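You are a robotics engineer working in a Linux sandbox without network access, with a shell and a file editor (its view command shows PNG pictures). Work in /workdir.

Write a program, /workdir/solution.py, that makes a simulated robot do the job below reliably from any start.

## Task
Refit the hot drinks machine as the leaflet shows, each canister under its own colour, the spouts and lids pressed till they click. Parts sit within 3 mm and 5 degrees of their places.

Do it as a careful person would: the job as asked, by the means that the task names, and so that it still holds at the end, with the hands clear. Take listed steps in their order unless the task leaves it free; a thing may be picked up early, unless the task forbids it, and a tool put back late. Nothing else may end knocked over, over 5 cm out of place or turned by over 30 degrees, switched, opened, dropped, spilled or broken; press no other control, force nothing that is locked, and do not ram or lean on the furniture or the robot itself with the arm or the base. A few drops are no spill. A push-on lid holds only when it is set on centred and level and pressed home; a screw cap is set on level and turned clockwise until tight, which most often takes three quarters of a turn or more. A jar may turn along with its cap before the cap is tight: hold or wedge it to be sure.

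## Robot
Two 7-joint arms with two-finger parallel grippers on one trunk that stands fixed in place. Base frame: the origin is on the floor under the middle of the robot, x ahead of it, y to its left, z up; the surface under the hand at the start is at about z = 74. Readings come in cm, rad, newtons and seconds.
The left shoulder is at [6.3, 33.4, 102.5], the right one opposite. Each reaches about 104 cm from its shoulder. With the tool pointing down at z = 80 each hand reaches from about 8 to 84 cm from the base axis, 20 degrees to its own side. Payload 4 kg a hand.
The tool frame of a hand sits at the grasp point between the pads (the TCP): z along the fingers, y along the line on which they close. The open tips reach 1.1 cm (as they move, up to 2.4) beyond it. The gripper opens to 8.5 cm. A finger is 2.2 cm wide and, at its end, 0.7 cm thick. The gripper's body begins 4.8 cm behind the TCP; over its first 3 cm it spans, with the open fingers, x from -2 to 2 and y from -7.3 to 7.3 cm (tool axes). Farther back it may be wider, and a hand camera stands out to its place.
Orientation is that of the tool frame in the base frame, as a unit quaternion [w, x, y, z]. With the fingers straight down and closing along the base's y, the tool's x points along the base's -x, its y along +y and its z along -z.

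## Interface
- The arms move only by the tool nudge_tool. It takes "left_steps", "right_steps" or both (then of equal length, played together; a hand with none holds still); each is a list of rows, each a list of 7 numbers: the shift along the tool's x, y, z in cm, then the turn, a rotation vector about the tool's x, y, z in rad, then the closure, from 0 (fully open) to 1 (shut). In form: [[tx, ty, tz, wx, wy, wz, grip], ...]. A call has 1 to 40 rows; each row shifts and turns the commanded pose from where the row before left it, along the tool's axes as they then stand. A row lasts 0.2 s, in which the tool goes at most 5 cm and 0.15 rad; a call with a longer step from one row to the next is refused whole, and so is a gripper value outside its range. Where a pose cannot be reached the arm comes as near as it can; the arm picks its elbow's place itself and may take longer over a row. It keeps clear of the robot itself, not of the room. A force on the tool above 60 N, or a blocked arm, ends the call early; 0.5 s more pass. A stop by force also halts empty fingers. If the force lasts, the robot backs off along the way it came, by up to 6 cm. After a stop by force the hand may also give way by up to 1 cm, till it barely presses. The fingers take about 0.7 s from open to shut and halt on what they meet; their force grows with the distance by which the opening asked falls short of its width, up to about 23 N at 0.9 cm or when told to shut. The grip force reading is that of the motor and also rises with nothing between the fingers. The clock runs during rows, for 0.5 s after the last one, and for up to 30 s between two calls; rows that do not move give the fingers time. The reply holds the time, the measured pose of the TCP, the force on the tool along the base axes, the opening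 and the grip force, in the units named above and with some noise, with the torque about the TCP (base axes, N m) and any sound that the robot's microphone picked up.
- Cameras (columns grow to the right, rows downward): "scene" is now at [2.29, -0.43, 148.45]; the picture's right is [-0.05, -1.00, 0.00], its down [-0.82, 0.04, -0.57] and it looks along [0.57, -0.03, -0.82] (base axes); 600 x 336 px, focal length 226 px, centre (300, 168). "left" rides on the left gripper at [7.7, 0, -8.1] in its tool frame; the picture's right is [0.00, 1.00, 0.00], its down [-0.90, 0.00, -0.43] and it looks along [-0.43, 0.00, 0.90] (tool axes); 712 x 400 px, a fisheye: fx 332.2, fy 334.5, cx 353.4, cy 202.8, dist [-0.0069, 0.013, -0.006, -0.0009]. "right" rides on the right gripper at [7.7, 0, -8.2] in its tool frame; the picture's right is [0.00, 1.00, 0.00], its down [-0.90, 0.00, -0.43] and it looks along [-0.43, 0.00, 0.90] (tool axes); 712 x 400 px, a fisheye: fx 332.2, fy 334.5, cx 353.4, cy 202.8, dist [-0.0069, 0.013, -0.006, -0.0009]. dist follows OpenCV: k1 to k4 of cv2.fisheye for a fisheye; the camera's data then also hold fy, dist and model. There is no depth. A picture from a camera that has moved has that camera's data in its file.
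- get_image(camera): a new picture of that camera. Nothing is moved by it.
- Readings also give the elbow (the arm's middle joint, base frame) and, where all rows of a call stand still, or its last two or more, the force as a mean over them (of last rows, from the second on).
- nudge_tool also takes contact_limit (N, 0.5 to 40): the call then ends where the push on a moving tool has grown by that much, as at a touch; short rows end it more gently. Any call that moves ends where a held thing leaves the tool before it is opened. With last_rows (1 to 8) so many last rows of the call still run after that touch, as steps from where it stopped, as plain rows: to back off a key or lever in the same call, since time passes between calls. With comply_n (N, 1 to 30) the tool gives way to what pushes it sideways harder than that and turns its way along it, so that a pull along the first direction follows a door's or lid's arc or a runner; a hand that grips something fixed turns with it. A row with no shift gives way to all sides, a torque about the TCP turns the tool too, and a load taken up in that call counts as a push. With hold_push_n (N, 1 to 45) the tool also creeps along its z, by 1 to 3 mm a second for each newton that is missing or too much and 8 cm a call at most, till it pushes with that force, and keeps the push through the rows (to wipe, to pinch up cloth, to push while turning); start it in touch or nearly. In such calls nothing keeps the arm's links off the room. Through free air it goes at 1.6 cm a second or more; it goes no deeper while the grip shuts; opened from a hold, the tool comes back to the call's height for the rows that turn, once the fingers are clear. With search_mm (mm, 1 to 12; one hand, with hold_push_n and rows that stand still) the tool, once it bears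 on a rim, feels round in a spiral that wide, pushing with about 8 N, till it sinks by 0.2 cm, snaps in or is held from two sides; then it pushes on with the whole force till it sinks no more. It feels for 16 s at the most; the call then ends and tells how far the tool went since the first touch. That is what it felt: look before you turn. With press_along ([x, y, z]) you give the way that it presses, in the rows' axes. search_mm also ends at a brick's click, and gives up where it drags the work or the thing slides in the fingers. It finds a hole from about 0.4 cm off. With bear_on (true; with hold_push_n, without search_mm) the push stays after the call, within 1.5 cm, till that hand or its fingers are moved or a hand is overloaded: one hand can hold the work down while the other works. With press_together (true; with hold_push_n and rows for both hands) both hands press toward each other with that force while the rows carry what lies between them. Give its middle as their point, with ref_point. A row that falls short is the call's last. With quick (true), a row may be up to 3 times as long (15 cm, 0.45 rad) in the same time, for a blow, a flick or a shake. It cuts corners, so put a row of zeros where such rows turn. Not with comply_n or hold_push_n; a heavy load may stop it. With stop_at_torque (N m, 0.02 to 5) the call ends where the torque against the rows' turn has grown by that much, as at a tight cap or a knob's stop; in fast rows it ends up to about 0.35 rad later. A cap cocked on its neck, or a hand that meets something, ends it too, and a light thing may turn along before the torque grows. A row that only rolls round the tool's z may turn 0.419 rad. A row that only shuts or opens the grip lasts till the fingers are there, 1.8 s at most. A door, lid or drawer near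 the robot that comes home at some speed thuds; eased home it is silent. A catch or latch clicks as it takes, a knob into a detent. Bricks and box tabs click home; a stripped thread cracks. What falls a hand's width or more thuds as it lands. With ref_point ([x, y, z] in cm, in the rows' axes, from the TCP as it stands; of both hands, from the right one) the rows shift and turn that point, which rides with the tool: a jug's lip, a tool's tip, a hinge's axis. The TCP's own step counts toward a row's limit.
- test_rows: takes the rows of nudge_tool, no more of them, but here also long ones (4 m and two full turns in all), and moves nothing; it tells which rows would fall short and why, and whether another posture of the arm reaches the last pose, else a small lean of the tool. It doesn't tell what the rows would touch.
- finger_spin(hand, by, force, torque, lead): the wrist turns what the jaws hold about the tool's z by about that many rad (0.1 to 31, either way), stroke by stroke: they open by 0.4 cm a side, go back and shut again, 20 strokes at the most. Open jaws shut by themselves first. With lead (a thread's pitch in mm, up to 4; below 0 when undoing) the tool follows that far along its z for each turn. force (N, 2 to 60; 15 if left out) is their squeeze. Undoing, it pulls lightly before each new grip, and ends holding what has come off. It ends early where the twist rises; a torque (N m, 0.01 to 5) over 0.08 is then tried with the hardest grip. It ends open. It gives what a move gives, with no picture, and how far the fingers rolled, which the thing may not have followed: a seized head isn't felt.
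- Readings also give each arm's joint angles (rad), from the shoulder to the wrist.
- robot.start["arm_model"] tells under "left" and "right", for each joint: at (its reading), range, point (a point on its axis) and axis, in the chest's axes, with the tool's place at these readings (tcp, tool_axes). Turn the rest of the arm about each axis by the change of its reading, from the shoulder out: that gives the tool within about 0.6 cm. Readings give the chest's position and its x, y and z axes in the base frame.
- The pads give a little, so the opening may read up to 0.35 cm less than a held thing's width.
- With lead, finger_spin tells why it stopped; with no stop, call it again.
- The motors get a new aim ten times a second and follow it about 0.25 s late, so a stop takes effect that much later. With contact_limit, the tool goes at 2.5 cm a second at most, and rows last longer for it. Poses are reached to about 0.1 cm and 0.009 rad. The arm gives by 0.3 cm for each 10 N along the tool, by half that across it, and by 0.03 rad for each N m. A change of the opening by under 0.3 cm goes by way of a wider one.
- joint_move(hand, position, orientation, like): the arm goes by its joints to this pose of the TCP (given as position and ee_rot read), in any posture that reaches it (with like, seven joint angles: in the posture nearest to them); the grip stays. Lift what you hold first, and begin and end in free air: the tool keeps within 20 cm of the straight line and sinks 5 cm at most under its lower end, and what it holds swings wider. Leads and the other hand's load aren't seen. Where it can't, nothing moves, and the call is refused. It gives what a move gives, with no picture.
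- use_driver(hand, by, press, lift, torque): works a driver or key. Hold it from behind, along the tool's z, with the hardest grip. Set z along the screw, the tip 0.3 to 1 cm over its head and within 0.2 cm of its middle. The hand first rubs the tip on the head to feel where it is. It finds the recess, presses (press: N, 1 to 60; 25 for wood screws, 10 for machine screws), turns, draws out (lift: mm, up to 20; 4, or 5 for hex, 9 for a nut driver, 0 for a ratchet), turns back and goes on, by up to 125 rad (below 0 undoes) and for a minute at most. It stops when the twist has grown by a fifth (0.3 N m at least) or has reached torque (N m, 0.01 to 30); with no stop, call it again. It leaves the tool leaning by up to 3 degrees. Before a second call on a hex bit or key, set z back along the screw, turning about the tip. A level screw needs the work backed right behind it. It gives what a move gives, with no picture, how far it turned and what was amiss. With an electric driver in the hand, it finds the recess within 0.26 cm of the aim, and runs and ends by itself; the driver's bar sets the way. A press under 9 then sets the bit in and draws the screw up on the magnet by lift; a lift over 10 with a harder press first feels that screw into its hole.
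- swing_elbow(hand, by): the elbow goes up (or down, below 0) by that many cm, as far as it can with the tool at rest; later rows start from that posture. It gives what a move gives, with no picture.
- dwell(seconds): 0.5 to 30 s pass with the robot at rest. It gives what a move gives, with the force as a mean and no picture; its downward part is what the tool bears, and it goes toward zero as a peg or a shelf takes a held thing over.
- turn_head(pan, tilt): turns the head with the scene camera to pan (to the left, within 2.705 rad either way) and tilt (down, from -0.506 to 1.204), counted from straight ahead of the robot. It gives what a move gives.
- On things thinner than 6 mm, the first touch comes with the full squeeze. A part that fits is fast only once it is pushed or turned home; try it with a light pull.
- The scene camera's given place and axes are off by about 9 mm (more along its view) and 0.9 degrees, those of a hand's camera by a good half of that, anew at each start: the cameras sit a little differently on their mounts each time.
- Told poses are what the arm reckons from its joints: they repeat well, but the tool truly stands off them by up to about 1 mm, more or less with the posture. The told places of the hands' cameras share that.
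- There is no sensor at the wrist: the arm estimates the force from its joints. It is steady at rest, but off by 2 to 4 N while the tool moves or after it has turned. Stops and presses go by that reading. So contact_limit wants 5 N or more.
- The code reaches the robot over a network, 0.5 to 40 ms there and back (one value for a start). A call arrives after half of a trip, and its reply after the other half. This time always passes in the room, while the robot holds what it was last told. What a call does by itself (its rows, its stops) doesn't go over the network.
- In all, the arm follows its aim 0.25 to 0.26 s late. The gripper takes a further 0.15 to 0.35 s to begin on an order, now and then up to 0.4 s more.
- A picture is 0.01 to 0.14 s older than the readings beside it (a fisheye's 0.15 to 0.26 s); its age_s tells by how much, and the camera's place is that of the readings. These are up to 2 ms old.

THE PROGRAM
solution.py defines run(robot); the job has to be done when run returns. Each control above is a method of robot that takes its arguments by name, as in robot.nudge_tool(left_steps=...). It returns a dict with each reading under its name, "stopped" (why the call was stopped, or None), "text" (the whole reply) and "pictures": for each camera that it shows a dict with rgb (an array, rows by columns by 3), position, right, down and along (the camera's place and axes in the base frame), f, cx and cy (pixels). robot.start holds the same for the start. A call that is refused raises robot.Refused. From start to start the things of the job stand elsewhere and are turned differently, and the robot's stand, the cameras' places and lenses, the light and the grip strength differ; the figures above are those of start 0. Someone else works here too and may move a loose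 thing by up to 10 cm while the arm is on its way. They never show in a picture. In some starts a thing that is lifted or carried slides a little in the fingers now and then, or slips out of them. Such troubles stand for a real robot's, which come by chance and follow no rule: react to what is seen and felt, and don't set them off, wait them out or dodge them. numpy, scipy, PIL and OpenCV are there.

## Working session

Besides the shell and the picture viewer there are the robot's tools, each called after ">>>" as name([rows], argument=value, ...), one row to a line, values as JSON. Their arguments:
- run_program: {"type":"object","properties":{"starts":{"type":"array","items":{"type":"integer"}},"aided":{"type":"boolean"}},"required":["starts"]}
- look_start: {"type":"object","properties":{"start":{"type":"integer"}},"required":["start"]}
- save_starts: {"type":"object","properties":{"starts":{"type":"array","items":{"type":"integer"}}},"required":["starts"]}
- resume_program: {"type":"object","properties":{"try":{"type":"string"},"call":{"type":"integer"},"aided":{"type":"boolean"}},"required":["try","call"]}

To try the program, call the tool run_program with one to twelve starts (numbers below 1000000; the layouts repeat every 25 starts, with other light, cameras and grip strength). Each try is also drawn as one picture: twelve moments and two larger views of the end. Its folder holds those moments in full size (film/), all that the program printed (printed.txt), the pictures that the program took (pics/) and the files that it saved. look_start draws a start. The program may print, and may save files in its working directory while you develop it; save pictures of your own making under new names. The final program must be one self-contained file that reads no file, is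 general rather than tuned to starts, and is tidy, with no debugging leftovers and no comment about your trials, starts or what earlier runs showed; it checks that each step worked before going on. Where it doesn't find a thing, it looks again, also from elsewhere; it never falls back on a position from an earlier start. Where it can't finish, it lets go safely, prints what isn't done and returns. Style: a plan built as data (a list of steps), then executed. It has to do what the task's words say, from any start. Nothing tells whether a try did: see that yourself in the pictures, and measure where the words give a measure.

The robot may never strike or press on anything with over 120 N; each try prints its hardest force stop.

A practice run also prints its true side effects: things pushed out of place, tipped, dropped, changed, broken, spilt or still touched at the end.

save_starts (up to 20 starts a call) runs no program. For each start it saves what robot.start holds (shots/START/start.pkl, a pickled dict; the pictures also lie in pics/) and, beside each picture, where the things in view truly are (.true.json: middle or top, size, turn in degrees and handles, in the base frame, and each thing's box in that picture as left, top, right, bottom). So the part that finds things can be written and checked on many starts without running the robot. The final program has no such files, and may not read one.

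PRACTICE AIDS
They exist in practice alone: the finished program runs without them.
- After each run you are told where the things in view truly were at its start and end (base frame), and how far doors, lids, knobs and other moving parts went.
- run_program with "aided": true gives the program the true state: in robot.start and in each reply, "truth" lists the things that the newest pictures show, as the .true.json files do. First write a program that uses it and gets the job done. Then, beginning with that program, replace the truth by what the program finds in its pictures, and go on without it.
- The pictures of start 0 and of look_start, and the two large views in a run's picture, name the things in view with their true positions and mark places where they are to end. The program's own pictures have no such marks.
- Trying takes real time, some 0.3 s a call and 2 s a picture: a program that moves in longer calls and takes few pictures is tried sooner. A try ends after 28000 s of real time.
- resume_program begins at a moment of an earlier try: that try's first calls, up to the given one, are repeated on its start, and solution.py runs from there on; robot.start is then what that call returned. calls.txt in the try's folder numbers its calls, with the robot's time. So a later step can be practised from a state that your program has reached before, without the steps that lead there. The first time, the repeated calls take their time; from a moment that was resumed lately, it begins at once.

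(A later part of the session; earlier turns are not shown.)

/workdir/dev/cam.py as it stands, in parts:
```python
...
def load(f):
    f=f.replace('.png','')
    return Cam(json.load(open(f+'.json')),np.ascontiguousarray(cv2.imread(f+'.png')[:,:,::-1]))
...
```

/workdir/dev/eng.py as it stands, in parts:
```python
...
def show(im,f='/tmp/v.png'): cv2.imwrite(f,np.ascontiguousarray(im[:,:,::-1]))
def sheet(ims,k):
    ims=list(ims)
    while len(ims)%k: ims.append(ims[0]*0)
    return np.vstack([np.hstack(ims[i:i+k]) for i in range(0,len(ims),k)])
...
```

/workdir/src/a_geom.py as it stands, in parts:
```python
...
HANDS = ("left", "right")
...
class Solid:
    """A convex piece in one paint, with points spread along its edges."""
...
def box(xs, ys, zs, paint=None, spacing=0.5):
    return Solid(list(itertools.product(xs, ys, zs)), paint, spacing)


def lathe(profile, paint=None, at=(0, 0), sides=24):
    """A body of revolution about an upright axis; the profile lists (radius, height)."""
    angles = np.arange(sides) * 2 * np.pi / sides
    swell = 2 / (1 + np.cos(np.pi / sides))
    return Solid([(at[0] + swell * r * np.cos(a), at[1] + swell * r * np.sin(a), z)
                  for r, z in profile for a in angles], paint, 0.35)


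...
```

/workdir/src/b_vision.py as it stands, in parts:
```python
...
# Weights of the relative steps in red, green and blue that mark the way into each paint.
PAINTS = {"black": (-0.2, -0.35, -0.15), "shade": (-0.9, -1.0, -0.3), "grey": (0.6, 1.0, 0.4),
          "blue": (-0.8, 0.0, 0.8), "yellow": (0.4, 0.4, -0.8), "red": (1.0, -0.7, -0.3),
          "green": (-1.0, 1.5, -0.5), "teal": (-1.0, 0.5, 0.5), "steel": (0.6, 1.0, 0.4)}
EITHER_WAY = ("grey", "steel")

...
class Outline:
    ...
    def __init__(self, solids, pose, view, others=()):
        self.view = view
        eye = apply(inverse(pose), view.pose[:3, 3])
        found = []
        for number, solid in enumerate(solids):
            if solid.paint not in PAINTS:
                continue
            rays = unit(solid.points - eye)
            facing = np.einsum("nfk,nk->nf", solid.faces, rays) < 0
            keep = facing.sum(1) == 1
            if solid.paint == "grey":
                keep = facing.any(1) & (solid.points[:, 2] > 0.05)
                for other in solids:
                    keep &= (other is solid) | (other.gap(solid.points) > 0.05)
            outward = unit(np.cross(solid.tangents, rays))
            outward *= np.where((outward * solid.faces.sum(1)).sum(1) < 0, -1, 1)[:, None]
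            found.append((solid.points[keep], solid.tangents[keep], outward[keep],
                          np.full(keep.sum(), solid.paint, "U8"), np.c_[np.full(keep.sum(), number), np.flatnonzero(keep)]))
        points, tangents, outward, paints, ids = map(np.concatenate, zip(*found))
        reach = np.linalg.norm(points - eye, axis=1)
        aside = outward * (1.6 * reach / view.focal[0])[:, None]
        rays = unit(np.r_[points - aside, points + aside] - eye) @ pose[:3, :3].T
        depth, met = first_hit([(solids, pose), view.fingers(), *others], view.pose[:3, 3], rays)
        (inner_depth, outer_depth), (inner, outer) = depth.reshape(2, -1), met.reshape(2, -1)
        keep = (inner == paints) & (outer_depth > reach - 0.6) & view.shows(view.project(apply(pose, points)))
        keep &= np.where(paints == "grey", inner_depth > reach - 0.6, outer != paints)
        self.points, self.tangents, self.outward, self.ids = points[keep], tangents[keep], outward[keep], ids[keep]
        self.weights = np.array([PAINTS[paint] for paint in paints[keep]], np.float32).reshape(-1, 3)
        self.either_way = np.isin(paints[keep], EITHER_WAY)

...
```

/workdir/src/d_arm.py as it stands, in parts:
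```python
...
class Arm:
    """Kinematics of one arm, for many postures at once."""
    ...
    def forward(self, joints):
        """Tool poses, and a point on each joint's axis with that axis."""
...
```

View /workdir/start0/pics/000_scene.png

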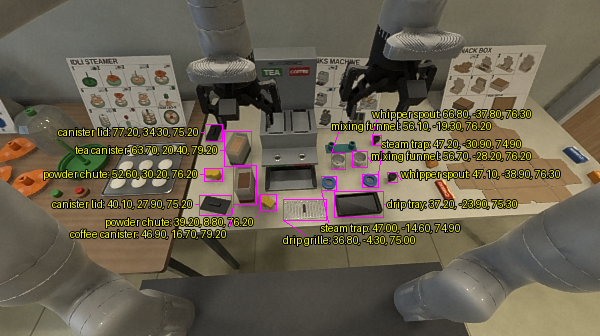

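```bash
cd /workdir; cat dev/rd.py dev/cam.py dev/dims.py; cat shots/0/pics/000_left.true.json | head -c 3000; echo; ls runs/009_start0 runs/009_start0/pics; cat solution.py | tail -50
```

```text
from cam import *
def shots(run):
    return [Cam(r['pictures'][h]) for n,h,r in pickle.load(open(f'/workdir/runs/{run}/shots.pkl','rb'))]
def big(c,k=2,rot=True):
    im=c.rgb[::-1,::-1] if rot else c.rgb
    return cv2.resize(np.ascontiguousarray(im),None,fx=k,fy=k,interpolation=cv2.INTER_CUBIC)
from scipy.spatial.transform import Rotation as Rot
import copy
def corr(c,x):
    d=copy.copy(c); d.p=c.p+c.R@x[:3]; d.R=c.R@Rot.from_rotvec(x[3:6]).as_matrix(); return d
def shots0(run):
    X=pickle.load(open('/workdir/dev/cal0.pkl','rb')); out=[]
    for n,h,r in pickle.load(open(f'/workdir/runs/{run}/shots.pkl','rb')):
        c=corr(Cam(r['pictures'][h]),X[h]); c.name=n; c.hand=h; out.append(c)
    return out
def look(c,P,half,n=440,gamma=0.7,grid=False):
    """pinhole view of the neighbourhood of P, upright"""
    P=np.array(P,float); z=P-c.p; z/=np.linalg.norm(z); x=-c.R[:,0]; x=x-z*(x@z); x/=np.linalg.norm(x); y=np.cross(z,x)
    s=2*half/n; o=P-half*x-half*y
    im=c.warp(o,x*s,y*s,n,n); im=(255*(im/255.)**gamma).astype(np.uint8)
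    def pr(Q):
        Q=np.asarray(Q,float)-c.p; Q=c.p+Q*(((P-c.p)@z)/(Q@z))[...,None]-o
        return np.stack([Q@x,Q@y],-1)/s
    def back(u,v): return c.proj(o+x*s*u+y*s*v)
    return im,pr,back
def sheet(ims,k):
    ims=list(ims)
    while len(ims)%k: ims.append(ims[0]*0)
    return np.vstack([np.hstack(ims[i:i+k]) for i in range(0,len(ims),k)])
def ortho(c,o,ex,ey,w,h,s=40,gamma=0.6,labels=(0,0,1,1)):
    im=c.warp(o,np.array(ex)/s,np.array(ey)/s,int(w*s),int(h*s)); im=(255*(im/255.)**gamma).astype(np.uint8)
    for i in range(int(w)+1):
        cv2.line(im,(i*s,0),(i*s,6),(255,0,0),1)
        if i%2==0: cv2.putText(im,f'{labels[0]+i*labels[2]:g}',(i*s-6,20),0,0.4,(255,0,0))
        for j in range(int(h)+1): cv2.circle(im,(i*s,j*s),1,(255,0,0),-1)
    for j in range(0,int(h)+1,2): cv2.putText(im,f'{labels[1]+j*labels[3]:g}',(2,j*s+4),0,0.4,(255,0,0))
    return im
import numpy as np, cv2, json, pickle
class Cam:
    def __init__(s,d,rgb=None):
        s.p=np.array(d['position'],float); R=np.array([d['right'],d['down'],d['along']],float).T
        u,_,v=np.linalg.svd(R); s.R=u@v
        s.fx=d['f']; s.fy=d.get('fy',d['f']); s.cx=d['cx']; s.cy=d['cy']; s.k=d.get('dist'); s.rgb=d.get('rgb',rgb)
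    def proj(s,P):
        q=(np.asarray(P,float)-s.p)@s.R
        if s.k is None: return np.stack([s.cx+s.fx*q[...,0]/q[...,2],s.cy+s.fy*q[...,1]/q[...,2]],-1)
        r=np.hypot(q[...,0],q[...,1])+1e-12; t=np.arctan2(r,q[...,2]); t2=t*t; k=s.k
        d=t*(1+t2*(k[0]+t2*(k[1]+t2*(k[2]+t2*k[3]))))/r
        return np.stack([s.cx+s.fx*d*q[...,0],s.cy+s.fy*d*q[...,1]],-1)
    def ray(s,uv):
        uv=np.asarray(uv,float); x=(uv[...,0]-s.cx)/s.fx; y=(uv[...,1]-s.cy)/s.fy
        if s.k is None:
            q=np.stack([x,y,np.ones_like(x)],-1); q/=np.linalg.norm(q,axis=-1,keepdims=True); return q@s.R.T
        d=np.hypot(x,y)+1e-12; t=d.copy(); k=s.k
        for _ in range(8):
            t2=t*t; t=d/(1+t2*(k[0]+t2*(k[1]+t2*(k[2]+t2*k[3]))))
        return np.stack([np.sin(t)*x/d,np.sin(t)*y/d,np.cos(t)],-1)@s.R.T
    def onz(s,uv,z):
        r=s.ray(uv); return s.p+r*((z-s.p[2])/r[...,2])[...,None]
    def warp(s,o,ex,ey,w,h,interp=cv2.INTER_CUBIC):
        j,i=np.meshgrid(np.arange(w),np.arange(h))
        uv=s.proj(np.asarray(o)+j[...,None]*np.asarray(ex)+i[...,None]*np.asarray(ey)).astype(np.float32)
        return cv2.remap(s.rgb,uv[...,0],uv[...,1],interp)
def load(f):
    f=f.replace('.png','')
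    return Cam(json.load(open(f+'.json')),np.ascontiguousarray(cv2.imread(f+'.png')[:,:,::-1]))
def tri(obs):
    A=np.zeros((3,3));b=np.zeros(3)
    for c,uv in obs:
        r=c.ray(uv); M=np.eye(3)-np.outer(r,r); A+=M; b+=M@c.p
    P=np.linalg.solve(A,b); return P,[np.round(c.proj(P)-uv,1) for c,uv in obs]
def show(im,f='/tmp/v.png'): cv2.imwrite(f,np.ascontiguousarray(im[:,:,::-1]))
from eng import *
def fitdims(build,par,views,pose,X,fixed=(),others=(),widths=(4,3,2,2,1.5,1.2,1.2),viewsig=(0.04,0.0008),freepose=(0,0,0,0,0,0),mountsig=1,prior=0.4):
    """joint fit of dims, mounts, pose, small per-view errors"""
    names=[n for n in par if n not in fixed]; par=dict(par); par0=dict(par); X={h:np.array(X[h]) for h in X}; X0={h:X[h].copy() for h in X}
    E=np.zeros((len(views),6)); m=len(names); N=m+18+6*len(views)
    for width in widths:
        sol=build(**par); alt=[]
        for n in names:
            alt.append([s.corners for s in build(**{**par,n:par[n]+0.01})])
        A=[];b=[];w=[]
        for k,v in enumerate(views):
            v.pose=v.told@twist(X[v.hand])@twist(E[k]); o=Outline(sol,pose,v,others)
            if not len(o.points): continue
            T=inverse(v.pose)@pose; px,nr,off,st=o.match(T,width); J=np.zeros((len(px),N))
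            d=lambda T,P:((v.pixels(apply(T,P))-px)*nr).sum(1)
            for j in range(m):
                P=np.zeros_like(o.points)
                for si in np.unique(o.ids[:,0]):
                    sel=o.ids[:,0]==si; s=sol[si]; i=o.ids[sel,1]; c=alt[j][si]
                    P[sel]=c[s.ends[i,0]]*(1-s.shares[i])+c[s.ends[i,1]]*s.shares[i]
                J[:,j]=d(T,P)/0.01
            for j in range(6):
                e=np.zeros(6); e[j]=1e-4
                J[:,m+6*HANDS.index(v.hand)+j]=J[:,m+18+6*k+j]=d(twist(-e)@T,o.points)/1e-4
                J[:,m+12+j]=d(T@twist(e),o.points)/1e-4
            A.append(J);b.append(off);w.append(np.minimum(st/.25,1))
        A,b,w=map(np.concatenate,(A,b,w))
        sig=np.r_[[prior]*m,np.array([1,1,1,.03,.03,.03]*2)*mountsig,np.array(freepose)+1e-6,([viewsig[0]]*3+[viewsig[1]]*3)*len(views)]
        cur=np.r_[[par[n]-par0[n] for n in names],X['left']-X0['left'],X['right']-X0['right'],np.zeros(6),E.ravel()]; x=np.zeros(N)
        for sc in np.array([1,.6,.4,.3,.3])*width+.1:
            t=w/(1+((b-A@x)/sc)**2)**1.5; H=(A.T*t)@A+np.diag(sig**-2.); x=np.linalg.solve(H,(A.T*t)@b-cur/sig**2)
        for j,n in enumerate(names): par[n]+=x[j]
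        X['left']+=x[m:m+6]; X['right']+=x[m+6:m+12]; pose=pose@twist(x[m+12:m+18]); E+=x[m+18:].reshape(-1,6)
    sd=np.sqrt(np.linalg.inv(H).diagonal())
    print(', '.join(f'{n}={par[n]:.2f}'+(f'±{sd[j]:.2f}' if sd[j]>0.03 else '') for j,n in enumerate(names)))
    print('pose',np.round(pose[:3,3],3),np.round(np.degrees(untwist(pose)[3:]),2),'res',np.median(abs(b-A@x)[w>0]).round(3),'viewerr',E.std(0).round(4))
    for k,v in enumerate(views): v.pose=v.told@twist(X[v.hand])@twist(E[k])
    return par,pose,X,E
{"time_s": 0.0, "things": [{"name": "mixing funnel", "centre": [56.1, -19.3, 76.2], "size": [5.7, 5.5, 4.4], "yaw": -81.0, "tilt": 0, "foot_top_z": [74.0, 78.4], "box": [189, 204, 222, 239]}, {"name": "steam trap", "centre": [47.0, -14.6, 74.9], "size": [5.8, 5.6, 1.8], "yaw": -129.0, "tilt": 0, "foot_top_z": [74.0, 75.8], "box": [208, 153, 240, 187]}, {"name": "tea canister", "centre": [63.7, 20.4, 79.2], "size": [5.6, 12.7, 10.5], "yaw": 73.0, "tilt": 0, "foot_top_z": [74.0, 84.5], "box": [398, 219, 459, 304]}, {"name": "powder chute", "centre": [39.2, 8.8, 76.2], "size": [3.4, 5.7, 4.4], "yaw": 141.0, "tilt": 0, "foot_top_z": [74.0, 78.4], "box": [339, 104, 377, 142]}, {"name": "mixing funnel", "centre": [56.7, -28.2, 76.2], "size": [5.7, 5.5, 4.4], "yaw": -84.0, "tilt": 0, "foot_top_z": [74.0, 78.4], "box": [151, 207, 183, 241]}, {"name": "steam trap", "centre": [47.2, -30.9, 74.9], "size": [5.8, 5.6, 1.8], "yaw": -86.0, "tilt": 0, "foot_top_z": [74.0, 75.8], "box": [136, 158, 164, 190]}, {"name": "coffee canister", "centre": [46.9, 16.7, 79.2], "size": [5.6, 12.7, 10.5], "yaw": 92.0, "tilt": 0, "foot_top_z": [74.0, 84.5], "box": [388, 128, 438, 215]}, {"name": "powder chute", "centre": [52.6, 30.2, 76.2], "size": [3.4, 5.7, 4.4], "yaw": -3.0, "tilt": 0, "foot_top_z":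 [74.0, 78.4], "box": [462, 190, 499, 216]}, {"name": "drip tray", "centre": [37.2, -23.9, 75.3], "size": [16.0, 8.0, 2.6], "yaw": -88.0, "tilt": 0, "foot_top_z": [74.0, 76.6], "box": [124, 89, 218, 149]}, {"name": "drip grille", "centre": [36.8, -4.3, 75.0], "size": [15.2, 7.2, 2.0], "yaw": 91.0, "tilt": 0, "foot_top_z": [74.0, 76.0], "box": [228, 83, 325, 131]}, {"name": "whipper spout", "centre": [66.8, -37.8, 76.3], "size": [3.2, 3.2, 4.6], "yaw": 114.0, "tilt": 0, "foot_top_z": [74.0, 78.6], "box": [135, 252, 153, 273]}, {"name": "canister lid", "centre": [40.1, 27.9, 75.2], "size": [5.8, 10.2, 2.5], "yaw": -16.0, "tilt": 0, "foot_top_z": [74.0, 76.5], "box": [439, 102, 506, 155]}, {"name": "whipper spout", "centre": [47.1, -38.9, 76.3], "size": [3.2, 3.2, 4.6], "yaw": -94.0, "tilt": 0, "foot_top_z": [74.0, 78.6], "box": [104, 170, 125, 190]}, {"name": "canister lid", "centre": [77.2, 34.3, 75.2], "size": [5.8, 10.2, 2.5], "yaw": 82.0, "tilt": 0, "foot_top_z": [74.0, 76.5], "box": [455, 304, 465, 318]}]}
runs/009_start0:
calls.txt
film
film.png
pics
printed.txt
shots.pkl
solution.py

runs/009_start0/pics:
000_left.json
000_left.png
000_right.json
000_right.png
000_scene.json
000_scene.png
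028_right.json
028_right.png
031_right.json
031_right.png
033_right.json
033_right.png
    def shot(s,h,name=''):
        r=s.r.get_image(camera=h); r['pose']=s.pose(h); r['last']={k:v for k,v in s.last.items() if k!='pictures'}
        s.shots.append((name,h,r)); return r
    def camgo(s,h,c,R): return s.go(h,np.array(c)-R@CAM,R)
    def save(s): pickle.dump(s.shots,open('shots.pkl','wb'))
def tip(w): return np.sqrt(5.75**2-(w/2-0.57)**2)-3.3
def G(w): return float(np.clip(1-w/8.5,0,1))
def info(b,h,tag):
    r=b.last; extra=[l for l in r['text'].split('\n') if not l.startswith(('left_','right_','chest','head','time','left j','right j'))]
    print(tag,r.get('time_s'),r[h+'_position'],'F',r[h+'_force'],'T',r[h+'_ft_torque'],'w',r[h+'_grip_width'],r[h+'_grip_force'],extra,[k for k in r if not k.startswith(('left','right','chest','head','time','stopped','text','pictures','truth'))])
def setgrip(b,h,g):
    b.grip[h]=g; b.last=b.r.nudge_tool(**{h+'_steps':[[0,0,0,0,0,0,g]]}); info(b,h,'grip %.2f'%g)
def rel(b,h,d,step=0.4,**k):
    p,R=b.pose(h); n=max(1,int(np.ceil(np.linalg.norm(d)/step)))
    b.last=b.r.nudge_tool(**{h+'_steps':[[*map(float,R.T@np.array(d)/n),0,0,0,b.grip[h]]]*n},**k); info(b,h,f'rel {d} {k}')
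def press(b,h,f,d=(0,0,-1),n=8,**k):
    p,R=b.pose(h)
    b.last=b.r.nudge_tool(**{h+'_steps':[[0,0,0,0,0,0,b.grip[h]]]*n},hold_push_n=f,press_along=[float(x) for x in R.T@np.array(d)],**k); info(b,h,f'press {f}')
def truth(b,h,name):
    r=b.shot(h,name)
    print('TRUTH',[(t['name'],t['centre'],t['yaw'],t['tilt'],t['foot_top_z']) for t in r.get('truth',[]) if name in t['name']])
def run(robot):
    b=B(robot); A={h:Arm(robot.start,h) for h in HANDS}
    def T(p,yaw,lean): return shift(*p)@pointing(yaw,lean)
    def Q(h): return np.array(b.last[h+'_joint angles'])
    def jm(h,pose,like):
        t=b.last['time_s']; q0=Q(h); w=time.time()
        try: b.last=robot.joint_move(hand=h,position=pose[:3,3].tolist(),orientation=R_quat(pose[:3,:3]),like=[float(x) for x in like])
        except robot.Refused as e: print('REFUSED',e); return
        fk=A[h].forward(Q(h))[0][0]; p,R=b.pose(h)
        path=A[h].forward(np.linspace(q0,like,20))[0]
        print('jm dt %.1f real %.1f'%(b.last['time_s']-t,time.time()-w),'dq %.2f'%abs(like-q0).max(),'qerr',np.round(Q(h)-like,2),'perr',np.round(p-pose[:3,3],2),'fk',np.round(fk[:3,3]-p,2),'minz %.0f'%path[:,2,3].min(),b.last['stopped'])
    for h in HANDS:
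        q=np.array([-1.0,0.0,0,1.6,0,1.5,1.5]); P=A[h].forward(q)[0][0]; print(h,np.round(P,2)); jm(h,P,q)
    print(b.last['text'])
    h='right'
    for p,yaw,lean,seed in [([40,-20,100],0,0,[.5,.5,0,1.2,0,1.5,2.6]),([42,-20,100],0,0,[.5,.5,0,1.2,0,1.5,2.6]),([42,-20,100],0,0,[0,.8,-.8,1.2,0.5,1.5,2.6]),([60,-30,100],180,-25,[0,.5,0,1.2,0,1.5,0]),([40,0,100],90,0,[0,.5,0,1.2,0,1.5,-1.5]),([40,0,100],0,30,[.5,.5,0,1.2,0,1.5,2.6]),([30,0,120],180,-60,[.5,.5,0,1.2,0,1.5,0])]:
        P=T(p,yaw,lean); q,ok=A[h].solve(P,np.array(seed),60); print(p,yaw,lean,ok,np.round(q,2))
        if ok[0]: jm(h,P,q[0])
    # their tracking against mine
    jm(h,T([40,-20,100],0,0),A[h].solve(T([40,-20,100],0,0),np.array([.5,.5,0,1.2,0,1.5,2.6]))[0][0])
    for p,yaw,lean in [([40,-20,88],0,0),([60,-30,95],-60,0),([40,0,100],-150,-20),([40,-20,100],0,0)]:
        p0,R0=b.pose(h); P0=shift(*p0); P0[:3,:3]=R0; P=T(p,yaw,lean); q=Q(h); rv=Rotation.from_matrix(R0.T@P[:3,:3]).as_rotvec()
        for s in np.linspace(0,1,15):
            M=shift(*(p0+s*(P[:3,3]-p0))); M[:3,:3]=R0@Rotation.from_rotvec(rv*s).as_matrix(); q=A[h].solve(M,q,margin=0.0)[0][0]
        w=time.time(); t=b.last['time_s']; b.go(h,p,P[:3,:3]); print('rows',Q(h),np.round(Q(h)-q,2),b.last['time_s']-t,time.time()-w)
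    w=time.time(); r=robot.test_rows(right_steps=b.rows(h,[95,-20,100],tool(),step=40)); print(r,time.time()-w)
    r=robot.test_rows(right_steps=b.rows(h,[45,-20,100],tool(),step=40)); print(r)
    r=robot.test_rows(right_steps=b.rows(h,[10,-10,90],tool(),step=10)); print(r)
    b.go(h,[28,-10,115],tool(-180,0)); w=time.time(); b.shot(h); print(time.time()-w); b.go(h,[28,-10,115],tool(-180,40)); b.shot(h);  b.go(h,[38,-10,100],tool(-180,30)); b.shot(h); b.save()
```

```bash
cd /workdir/dev; export OMP_NUM_THREADS=1; cat > /tmp/t.py <<'E'
import sys; sys.path.insert(0,'/workdir/dev')
from eng import *
ims=[]
for s in range(25):
    d=pickle.load(open(f'/workdir/shots/{s}/start.pkl','rb'))
    print(s,d['left_position'],d['right_position'],np.round(d['left_ee_rot'],2),np.round(d['right_ee_rot'],2),list(d['pictures']))
    if s in (1,2,3,5,8,11,14,17,20): ims.append(cv2.resize(d['pictures']['left' if s%2 else 'right']['rgb'][::-1,::-1],None,fx=.85,fy=.85,interpolation=cv2.INTER_AREA))
show(sheet(ims,3))
d=pickle.load(open(f'/workdir/shots/0/start.pkl','rb'))
for h in HANDS:
    A=Arm(d,h); P,pts,ax=A.forward(np.array([-1.0,0.0,0,1.6,0,1.5,1.5])); print(np.round(P,2),np.round(pts,1),np.round(ax,2),A.low,A.high)
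E
python3 /tmp/t.py; cat /workdir/runs/009_start0/printed.txt | tail -30
```

```text
0 [36.71, 8.39, 117.5] [33.65, -16.81, 121.68] [ 0. -0.  1.  0.] [0. 0. 1. 0.] ['scene', 'right', 'left']
1 [40.83, 21.19, 114.09] [45.3, -7.9, 109.69] [ 0. -0.  1.  0.] [ 0. -0.  1.  0.] ['scene', 'right', 'left']
2 [42.8, 33.45, 115.25] [37.61, -0.79, 109.58] [0. 0. 1. 0.] [-0.  0.  1.  0.] ['scene', 'right', 'left']
3 [36.52, 47.03, 118.21] [37.29, 5.13, 118.75] [ 0. -0.  1.  0.] [0. 0. 1. 0.] ['scene', 'right', 'left']
4 [33.78, 31.24, 120.58] [37.51, -3.18, 109.65] [0. 0. 1. 0.] [0. 0. 1. 0.] ['scene', 'right', 'left']
5 [35.23, 13.07, 117.28] [41.22, -20.34, 111.63] [ 0. -0.  1.  0.] [ 0. -0.  1.  0.] ['scene', 'right', 'left']
6 [34.34, 30.6, 121.47] [37.48, -3.28, 109.64] [ 0.  0.  1. -0.] [ 0. -0.  1.  0.] ['scene', 'right', 'left']
7 [33.89, 48.11, 119.25] [45.14, 8.73, 109.71] [0. 0. 1. 0.] [ 0. -0.  1.  0.] ['scene', 'right', 'left']
8 [35.12, 13.49, 119.3] [31.95, -19.78, 121.03] [0. 0. 1. 0.] [-0.  0.  1.  0.] ['scene', 'right', 'left']
9 [36.81, 7.69, 117.04] [39.42, -23.68, 114.71] [0. 0. 1. 0.] [0. 0. 1. 0.] ['scene', 'right', 'left']
10 [40.93, 20.97, 115.69] [37.29, -5.08, 117.27] [ 0. -0.  1.  0.] [0. 0. 1. 0.] ['scene', 'right', 'left']
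11 [34.5, 14.97, 118.18] [40.29, -22.2, 113.35] [0. 0. 1. 0.] [ 0. -0.  1.  0.] ['scene', 'right', 'left']
12 [35.15, 13.23, 118.0] [39.33, -23.93, 118.28] [-0.  0.  1.  0.] [ 0. -0.  1.  0.] ['scene', 'right', 'left']
13 [33.45, 17.21, 119.28] [45.38, -7.34, 112.64] [0. 0. 1. 0.] [0. 0. 1. 0.] ['scene', 'right', 'left']
14 [42.72, 17.0, 113.78] [43.54, -14.86, 114.51] [0. 0. 1. 0.] [0. 0. 1. 0.] ['scene', 'right', 'left']
15 [34.04, 16.07, 118.89] [39.58, -23.56, 113.39] [ 0. -0.  1.  0.] [0. 0. 1. 0.] ['scene', 'right', 'left']
16 [43.27, 15.45, 109.6] [41.53, -19.9, 109.59] [0. 0. 1. 0.] [ 0. -0.  1.  0.] ['scene', 'right', 'left']
17 [38.75, 24.8, 117.09] [36.24, -9.94, 115.36] [0. 0. 1. 0.] [ 0. -0.  1.  0.] ['scene', 'right', 'left']
18 [45.76, 42.88, 112.75] [45.92, -1.42, 114.84] [0. 0. 1. 0.] [-0.  0.  1.  0.] ['scene', 'right', 'left']
19 [35.02, 13.82, 116.7] [36.65, -8.57, 119.96] [ 0. -0.  1.  0.] [0. 0. 1. 0.] ['scene', 'right', 'left']
20 [45.89, -2.86, 114.21] [43.27, -45.34, 111.89] [ 0. -0.  1.  0.] [0. 0. 1. 0.] ['scene', 'right', 'left']
21 [32.37, 19.15, 121.94] [36.11, -10.57, 116.96] [0. 0. 1. 0.] [0. 0. 1. 0.] ['scene', 'right', 'left']
22 [38.94, 24.48, 116.44] [45.55, -6.17, 115.64] [0. 0. 1. 0.] [0. 0. 1. 0.] ['scene', 'right', 'left']
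23 [37.73, 26.35, 115.02] [36.81, -7.83, 119.58] [ 0. -0.  1.  0.] [0. 0. 1. 0.] ['scene', 'right', 'left']
24 [39.85, 36.97, 114.98] [37.61, 0.71, 113.01] [0. 0. 1. 0.] [0. 0. 1. 0.] ['scene', 'right', 'left']
[[[ 8.8000e-01 -4.8000e-01  2.0000e-02  2.3770e+01]
  [-4.8000e-01 -8.8000e-01  4.0000e-02  6.0470e+01]
  [ 0.0000e+00 -4.0000e-02 -1.0000e+00  1.1272e+02]
  [ 0.0000e+00  0.0000e+00  0.0000e+00  1.0000e+00]]] [[[  6.   33.   89.6]
  [  5.5  33.3 102.5]
  [  5.   33.6 123.5]
  [  5.5  33.3 144.6]
  [ 17.3  50.5 144. ]
  [ 23.1  59.4 143.6]
  [ 23.5  60.  126.9]]] [[[ 0.    0.   -1.  ]
  [-0.84  0.54  0.  ]
  [-0.   -0.    1.  ]
  [-0.84  0.54  0.  ]
  [ 0.54  0.84 -0.03]
  [-0.84  0.54 -0.  ]
  [ 0.02  0.04 -1.  ]]] [-3.05433 -2.19911 -3.05433  0.03491 -3.05433 -2.04204 -3.05433] [3.05433 2.19911 3.05433 2.53073 3.05433 2.04204 3.05433]
[[[ 8.8000e-01  4.8000e-01  2.0000e-02  2.3820e+01]
  [ 4.8000e-01 -8.8000e-01 -4.0000e-02 -6.0440e+01]
  [ 0.0000e+00  4.0000e-02 -1.0000e+00  1.1271e+02]
  [ 0.0000e+00  0.0000e+00  0.0000e+00  1.0000e+00]]] [[[  6.  -33.   89.6]
  [  5.6 -33.3 102.5]
  [  5.  -33.6 123.5]
  [  5.6 -33.3 144.6]
  [ 17.4 -50.5 143.9]
  [ 23.1 -59.4 143.6]
  [ 23.5 -59.9 126.9]]] [[[ 0.    0.    1.  ]
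  [ 0.84  0.54  0.  ]
  [-0.   -0.   -1.  ]
  [ 0.84  0.54  0.  ]
  [-0.54  0.84  0.03]
  [ 0.84  0.54 -0.  ]
  [-0.02  0.04  1.  ]]] [-3.05433 -2.19911 -3.05433  0.03491 -3.05433 -2.04204 -3.05433] [3.05433 2.19911 3.05433 2.53073 3.05433 2.04204 3.05433]
right_elbow: [5.47, -33.3, 144.6]
chest position: [0.01, -0.0, 102.48]
chest axes: [[1.0, 0.0, 0.0], [0.0, 1.0, 0.0], [0.0, 0.0, 1.0]]
head pan, tilt: [-0.054, 0.965]
[40, -20, 100] 0 0 [ True] [[ 0.37  0.18  0.01  1.81 -0.    1.15  2.78]]
jm dt 4.5 real 2.0 dq 1.28 qerr [-0.02  0.   -0.02 -0.    0.01  0.   -0.01] perr [ 0.    0.06 -0.01] fk [ 0.04 -0.02  0.01] minz 100 None
[42, -20, 100] 0 0 [ True] [[ 0.35  0.23  0.01  1.76 -0.    1.16  2.8 ]]
jm dt 0.8 real 0.4 dq 0.05 qerr [-0.02  0.   -0.02 -0.    0.01  0.   -0.01] perr [-0.04 -0.07  0.01] fk [ 0.04  0.02 -0.01] minz 100 None
[42, -20, 100] 0 0 [ True] [[-0.35  0.36 -0.93  1.73  0.31  1.2   2.48]]
jm dt 3.1 real 1.5 dq 0.92 qerr [ 0.01  0.    0.   -0.01  0.    0.01  0.  ] perr [-0.04  0.03  0.01] fk [0.03 0.07 0.02] minz 99 None
[60, -30, 100] 180 -25 [ True] [[ 0.07  0.32 -0.    1.73  0.05  0.66 -0.1 ]]
jm dt 8.1 real 3.4 dq 2.58 qerr [-0.03  0.   -0.04 -0.    0.02  0.   -0.01] perr [ 0.   -0.03 -0.02] fk [0.07 0.03 0.02] minz 98 None
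[40, 0, 100] 90 0 [ True] [[ 0.68  0.44 -0.14  1.46  0.06  1.26 -2.39]]
jm dt 7.3 real 3.5 dq 2.28 qerr [ 0.02 -0.    0.03  0.01 -0.02 -0.01  0.02] perr [-0.01 -0.01 -0.05] fk [0.   0.04 0.01] minz 99 None
[40, 0, 100] 0 30 [ True] [[1.09 0.26 0.04 1.85 0.6  0.84 1.72]]
jm dt 12.5 real 5.4 dq 4.10 qerr [-0.01 -0.   -0.01  0.    0.   -0.   -0.  ] perr [-0.02  0.01 -0.02] fk [0.09 0.02 0.02] minz 99 None
[30, 0, 120] 180 -60 [ True] [[ 1.09  0.1  -0.62  1.77  1.09  1.56 -1.89]]
jm dt 11.2 real 5.3 dq 3.61 qerr [ 0.03 -0.    0.04  0.   -0.   -0.    0.01] perr [-0.02 -0.04 -0.03] fk [ 0.04 -0.01  0.05] minz 100 None
jm dt 14.1 real 7.4 dq 4.67 qerr [-0.05  0.   -0.06 -0.    0.02  0.   -0.03] perr [-0.04  0.01  0.06] fk [ 0.01  0.06 -0.03] minz 100 None
rows [ 0.346  0.363 -0.021  2.025  0.007  0.756  2.777] [ 0.03  0.    0.03 -0.   -0.02  0.    0.03] 1.4000000000000057 0.8153924942016602
rows [ 0.194  0.63   0.264  1.299 -0.171  1.237  2.175] [-0.02  0.   -0.02 -0.01  0.    0.    0.  ] 2.299999999999997 1.3726274967193604
rows [ 1.632  0.319  1.028  1.852 -0.307  0.785  0.023] [ 0.35  0.08  0.48  0.01 -0.25  0.03  0.23] 3.4000000000000057 2.16352915763855
rows [ 0.827  0.197  0.564  1.819 -0.115  1.157  2.923] [-0.02  0.   -0.02 -0.01  0.    0.    0.01] 5.0 2.7745397090911865
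{'stopped': None, 'text': 'right hand would fall short: row 2 (row 2: joint 4 at its end (1 is at the shoulder); short by 22.4 cm and 0.0 rad; no clear posture reaches the last pose from here)', 'right hand would fall short': 'row 2 (row 2: joint 4 at its end (1 is at the shoulder); short by 22.4 cm and 0.0 rad; no clear posture reaches the last pose from here)', 'pictures': {}} 0.2911264896392822
{'stopped': None, 'text': 'every row is in reach', 'every row is in reach': '', 'pictures': {}}
{'stopped': None, 'text': 'every row is in reach', 'every row is in reach': '', 'pictures': {}}
go right [ 28 -10 115] err [ 5.22 -4.29 -6.75] [  0.12  -0.12 -78.8 ] None [0.3, 2.6, 0.9]
2.8117589950561523
go right [ 28 -10 115] err [ 5.04 -4.25 -6.72] [-26.88 -32.74 -74.96] None [0.6, 1.9, 0.9]
go right [ 38 -10 100] err [-4.95 -4.23  8.16] [-20.22 -24.52 -76.42] None [0.1, 2.6, 0.5]
```

View /tmp/v.png

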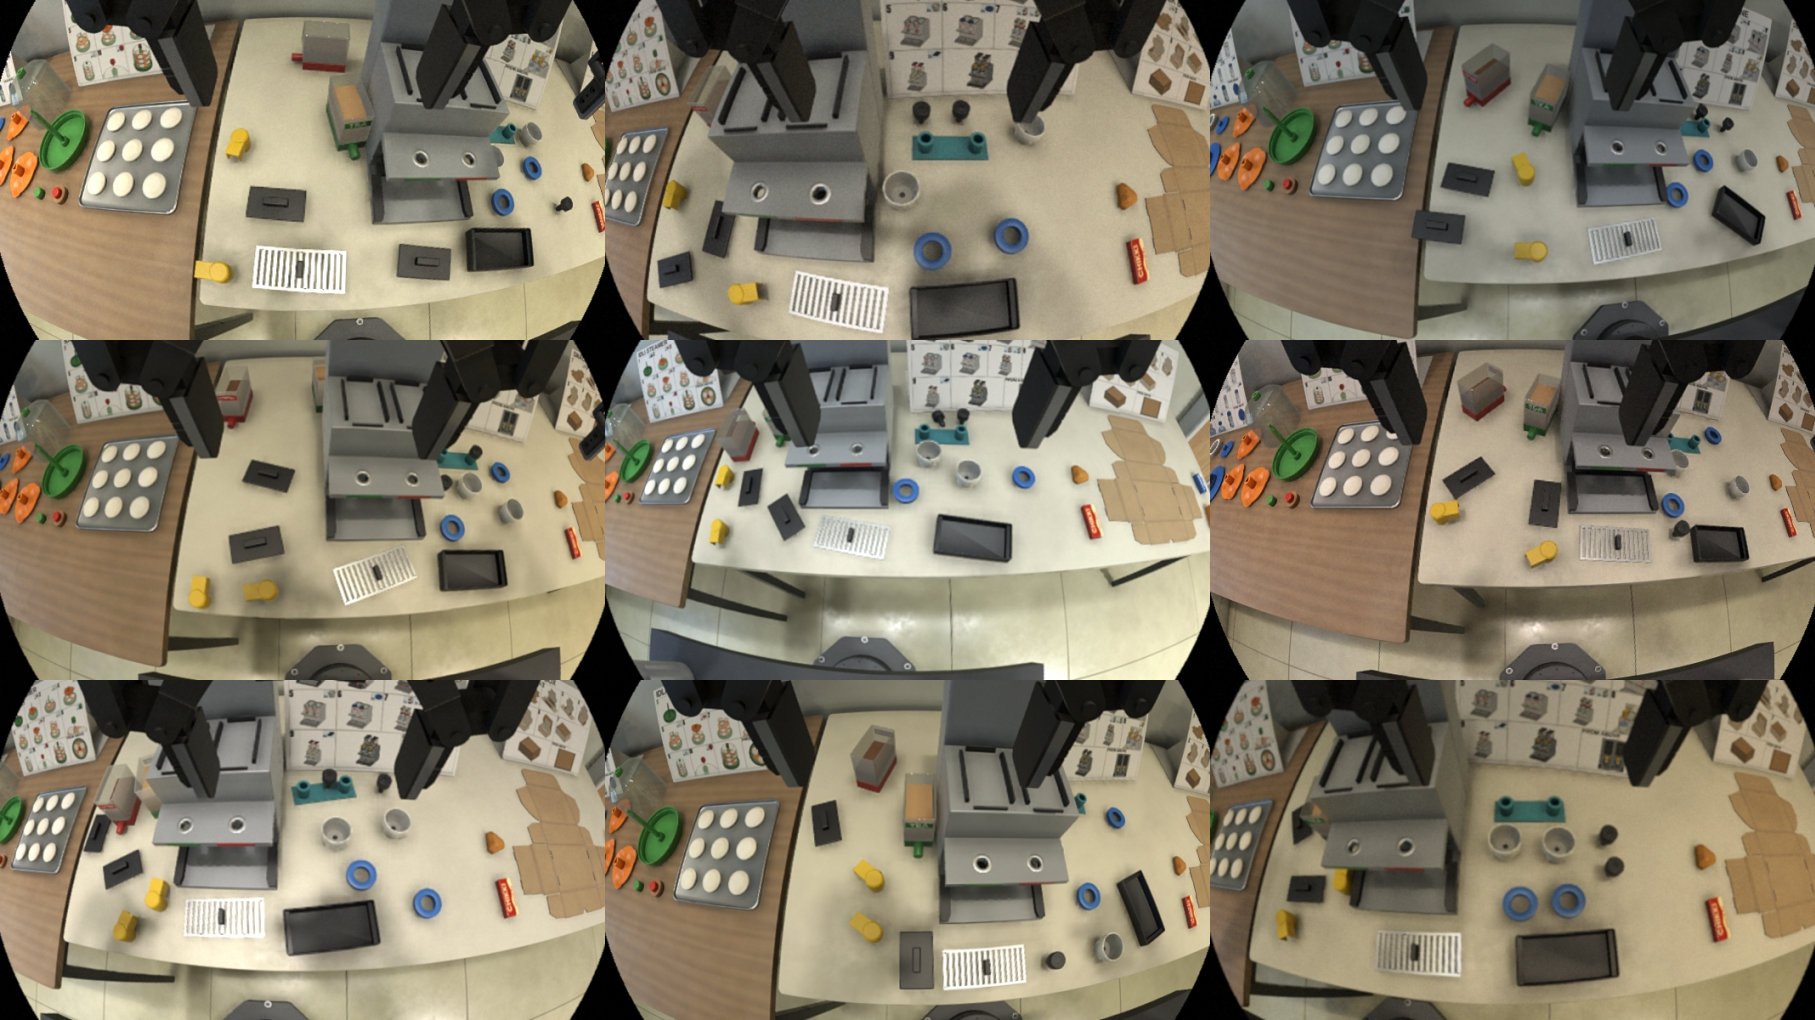

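```bash
cd /workdir/dev; export OMP_NUM_THREADS=1; python3 fitp.py; python3 -c "
import pickle; X,p=pickle.load(open('cal0c.pkl','rb')); print(X); print({k:round(float(v),2) for k,v in p.items()})"
```

```text
tray [ 37.2 -23.9  74. ]
l=7.90, w=3.93, h=2.53±0.05
pose [ 37.24  -23.932  74.   ] [-0.   -0.    1.92] res 0.304 viewerr [0.0068 0.0188 0.0767 0.0001 0.0001 0.0001]
grille [36.8 -4.3 74. ]
l=7.46, w=3.52, t=0.45±0.04, a=1.33, b=0.45, h=1.90±0.04
pose [36.763 -4.32  74.   ] [-0.    0.    0.76] res 0.253 viewerr [0.0196 0.0134 0.0201 0.0002 0.0002 0.0001]
trap [ 47.  -14.6  74. ]
r=2.82, h=1.74±0.03, z0=0.71±0.06, r0=2.42±0.03
pose [ 47.041 -14.6    74.   ] [ 0.    0.   -1.85] res 0.239 viewerr [0.0114 0.0116 0.0126 0.0001 0.0001 0.    ]
funnel [ 56.7 -28.2  74. ]
r=2.78, h=4.46±0.04, r1=2.73±0.03, z1=2.88±0.19, r0=2.00, z0=1.09±0.25, ri=2.56, r2=2.20±0.10
pose [ 56.662 -28.176  74.   ] [-0.    0.    0.88] res 0.285 viewerr [0.0047 0.0027 0.0059 0.     0.     0.    ]
spout [ 47.1 -38.9  74. ]
r=1.57, h=4.50±0.03, z0=2.83±0.04, r0=0.72, z1=0.82±0.11, r1=0.43±0.03
pose [ 47.049 -38.897  74.   ] [0.   0.   0.18] res 0.138 viewerr [0.0125 0.0045 0.0054 0.     0.0001 0.    ]
chute [39.96  9.73 74.  ]
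r=1.66, h=4.15±0.04, z0=0.96±0.13, r0=1.30±0.04, l=3.97, w=1.36, z1=1.90±0.05, z2=4.13±0.04
pose [39.926  9.655 74.   ] [   0.      0.   -128.95] res 0.252 viewerr [0.0098 0.016  0.0053 0.0001 0.0001 0.0001]
lid [40.1 27.9 74. ]
l=5.06, w=2.88, z0=0.86±0.04, z1=1.02±0.04, a=2.00±0.30, b=0.50±0.30, h=2.50±0.30
pose [40.047 27.862 74.   ] [-0.   0.  74.2] res 0.092 viewerr [0.0238 0.0173 0.0019 0.0001 0.0002 0.    ]
can [45.55 16.65 74.  ]
l=4.91, w=2.71, h=2.38, o=7.61±0.03, oz=1.57±0.04, r=0.88, H=10.48, tl=4.91, tw=2.72
pose [45.573 16.615 74.   ] [   0.      0.   -178.44] res 0.284 viewerr [0.0398 0.0276 0.0157 0.0003 0.0004 0.0001]
holder [ 65.  -22.5  74. ]
l=6.75, w=2.31, t=0.26±0.04, s=4.50, r=1.33, h=3.28
pose [ 65.063 -22.475  74.   ] [-0.    0.    0.11] res 0.161 viewerr [0.0201 0.0186 0.0088 0.0002 0.0002 0.0001]
{'right': array([ 3.50802911e-02, -1.05175610e-01, -3.87732807e-01,  3.82202088e-04,
       -5.47646659e-03,  8.03419113e-04]), 'left': array([-0.0417139 , -0.16933362, -1.20745513, -0.00612319, -0.00714286,
        0.00432898])}
{'W': 9.97, 'bf': -6.76, 'bt': 1.13, 'sf': -3.14, 'st': 12.38, 'sb': 11.17, 'df': 4.38, 'dt': 19.39, 'tf': 17.17, 'tb': 23.92, 'tt': 38.85, 'ri': 8.11, 'ro': 9.88, 'rf': -6.49, 'rb': 1.96, 'rt': 2.32, 'fl': 0.43, 'ki': 1.98, 'kw': 8.69, 'kt': 2.24, 'ly': 4.4, 'si': 2.91, 'so': 3.48, 's0': 5.81, 's1': 14.74, 'sh': 20.61, 'f0': 4.68, 'f1': 5.09, 'fw': 2.38, 'fh': 19.96, 'b0': 15.39, 'b1': 15.72, 'pi': 1.43, 'po': 7.39, 'p0': 11.35, 'p1': 12.19, 'hr': 1.4, 'hx': 0.0, 'sc': 0.27, 'sm': 20.23, 'bc': 0.15, 'rz': 19.6, 'bz': 1.26, 'sr': 12.4}
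```

View /tmp/v2.png

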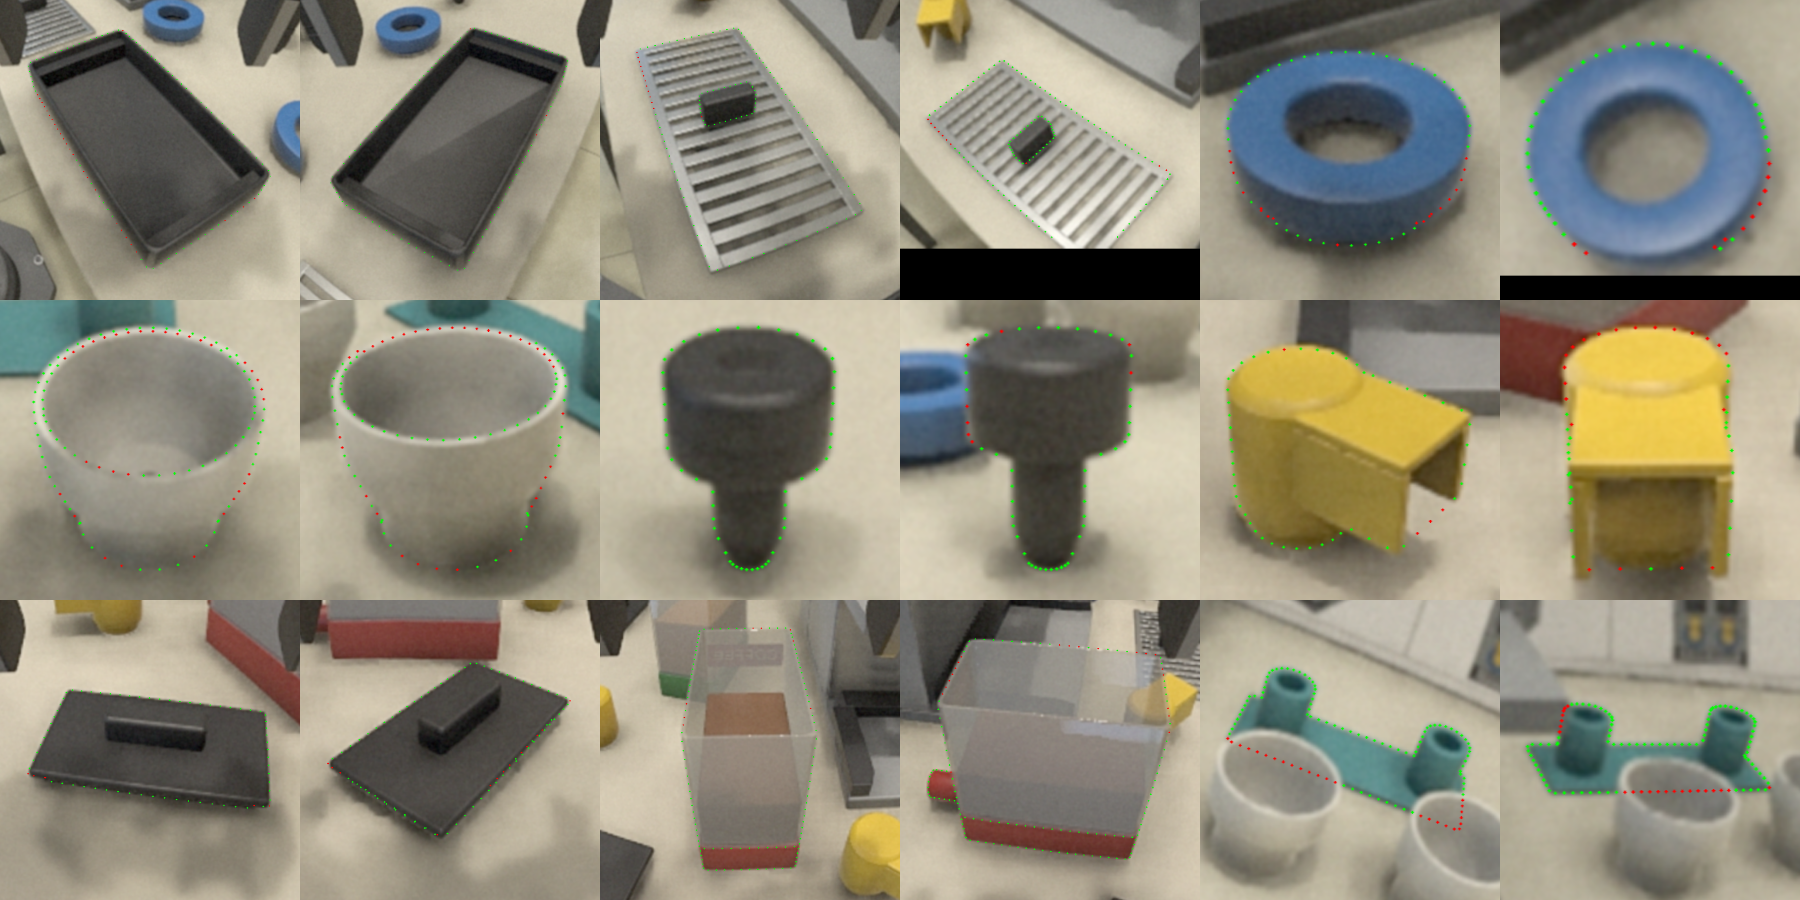

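```bash
cd /workdir; mv src/b_vision.py src/c_vision.py; cat > src/b_shapes.py <<'E'
# ---------------------------------------------------------------- the machine and its parts

LANE = 4.4


def machine_shape():
    """Origin on the table between the two holes of the shelf, x into the machine, y to the left."""
    wide = (-9.97, 9.97)
    solids = [box((-6.76, 4.38), wide, (0, 1.15), "case", 1), box((4.38, 17.17), wide, (0, 19.39), "case", 1),
              box((-3.14, 4.38), wide, (11.17, 12.38), "case", 1), box((17.17, 23.9), wide, (0, 38.85), "case", 1),
              box((1.98, 4.38), (-8.69, 8.69), (1.26, 2.24), "black")]
    for side, colour in ((1, "green"), (-1, "red")):
        lane = side * LANE
        rail = ((-6.49, 9.88), (-6.49, 8.54), (-5.29, 8.11), (1.96, 8.11), (1.96, 9.88))
        guide = ((2.91, 19.6), (2.91, 20.23), (3.18, 20.61), (3.48, 20.61), (3.48, 19.6))
        stop = ((15.39, 19.6), (15.39, 20.23), (15.54, 20.61), (15.72, 20.61), (15.72, 19.6))
        solids += [Solid([(x, side * y, z) for x, y in rail for z in (1.26, 2.32)], "black"),
                   box((-3.17, -3.04), (side * 1.43, side * 7.39), (11.35, 12.19), colour),
                   lathe([(1.4, 12.3), (1.4, 12.42)], "steel", (0, lane)),
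                   box((4.68, 5.09), (lane - 2.38, lane + 2.38), (19.6, 19.96), "black"),
                   Solid([(x, lane + y, z) for x, z in stop for y in (-2.38, 2.38)], "black")]
        solids += [Solid([(x, lane + way * y, z) for y, z in guide for x in (5.81, 14.74)], "black")
                   for way in (-1, 1)]
    return solids


MACHINE = machine_shape()
E
cat > dev/eng.py.new <<'E'
E
rm dev/eng.py.new
python3 - <<'E'
import re
p='/workdir/src/c_vision.py'; s=open(p).read()
s=s.replace('"grey": (0.6, 1.0, 0.4),\n','"case": (0.6, 1.0, 0.4),\n').replace('EITHER_WAY = ("grey", "steel")','EITHER_WAY = ("case", "steel")').replace('solid.paint == "grey"','solid.paint == "case"').replace('paints == "grey"','paints == "case"')
open(p,'w').write(s)
E
grep -n "case" src/c_vision.py; python3 - <<'E'
import pickle,json,glob
for s in range(25):
    T={}
    for f in glob.glob(f'/workdir/shots/{s}/pics/*.true.json'):
        for t in json.load(open(f))['things']: T[(t['name'],tuple(t['centre']))]=t
    print(s,len(T),sorted(set(k[0] for k in T))if s<3 else '',[k[1] for k in T if 'hold' in k[0] or 'mach' in k[0]])
E
```

```text
4:PAINTS = {"black": (-0.2, -0.35, -0.15), "shade": (-0.9, -1.0, -0.3), "case": (0.6, 1.0, 0.4),
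7:EITHER_WAY = ("case", "steel")
61:            if solid.paint == "case":
76:        keep &= np.where(paints == "case", inner_depth > reach - 0.6, outer != paints)
0 14 ['canister lid', 'coffee canister', 'drip grille', 'drip tray', 'mixing funnel', 'powder chute', 'steam trap', 'tea canister', 'whipper spout'] []
1 15 ['canister lid', 'coffee canister', 'drip grille', 'drip tray', 'mixing funnel', 'powder chute', 'spout holder', 'steam trap', 'tea canister', 'whipper spout'] [(65.0, -22.5, 75.7)]
2 15 ['canister lid', 'coffee canister', 'drip grille', 'drip tray', 'mixing funnel', 'powder chute', 'spout holder', 'steam trap', 'tea canister', 'whipper spout'] [(55.0, -7.5, 75.7)]
3 14  []
4 14  []
5 15  [(65.0, -22.5, 75.7)]
6 15  [(60.0, -12.5, 75.7)]
7 16  [(55.0, 12.5, 75.7), (73.8, 2.6, 87.3)]
8 14  []
9 14  []
10 14  []
11 14  []
12 14  []
13 14  []
14 14  []
15 14  []
16 15  [(65.0, -27.5, 75.7)]
17 14  []
18 14  []
19 14  []
20 15  [(65.0, -47.5, 75.7)]
21 14  []
22 14  []
23 14  []
24 14  []
```

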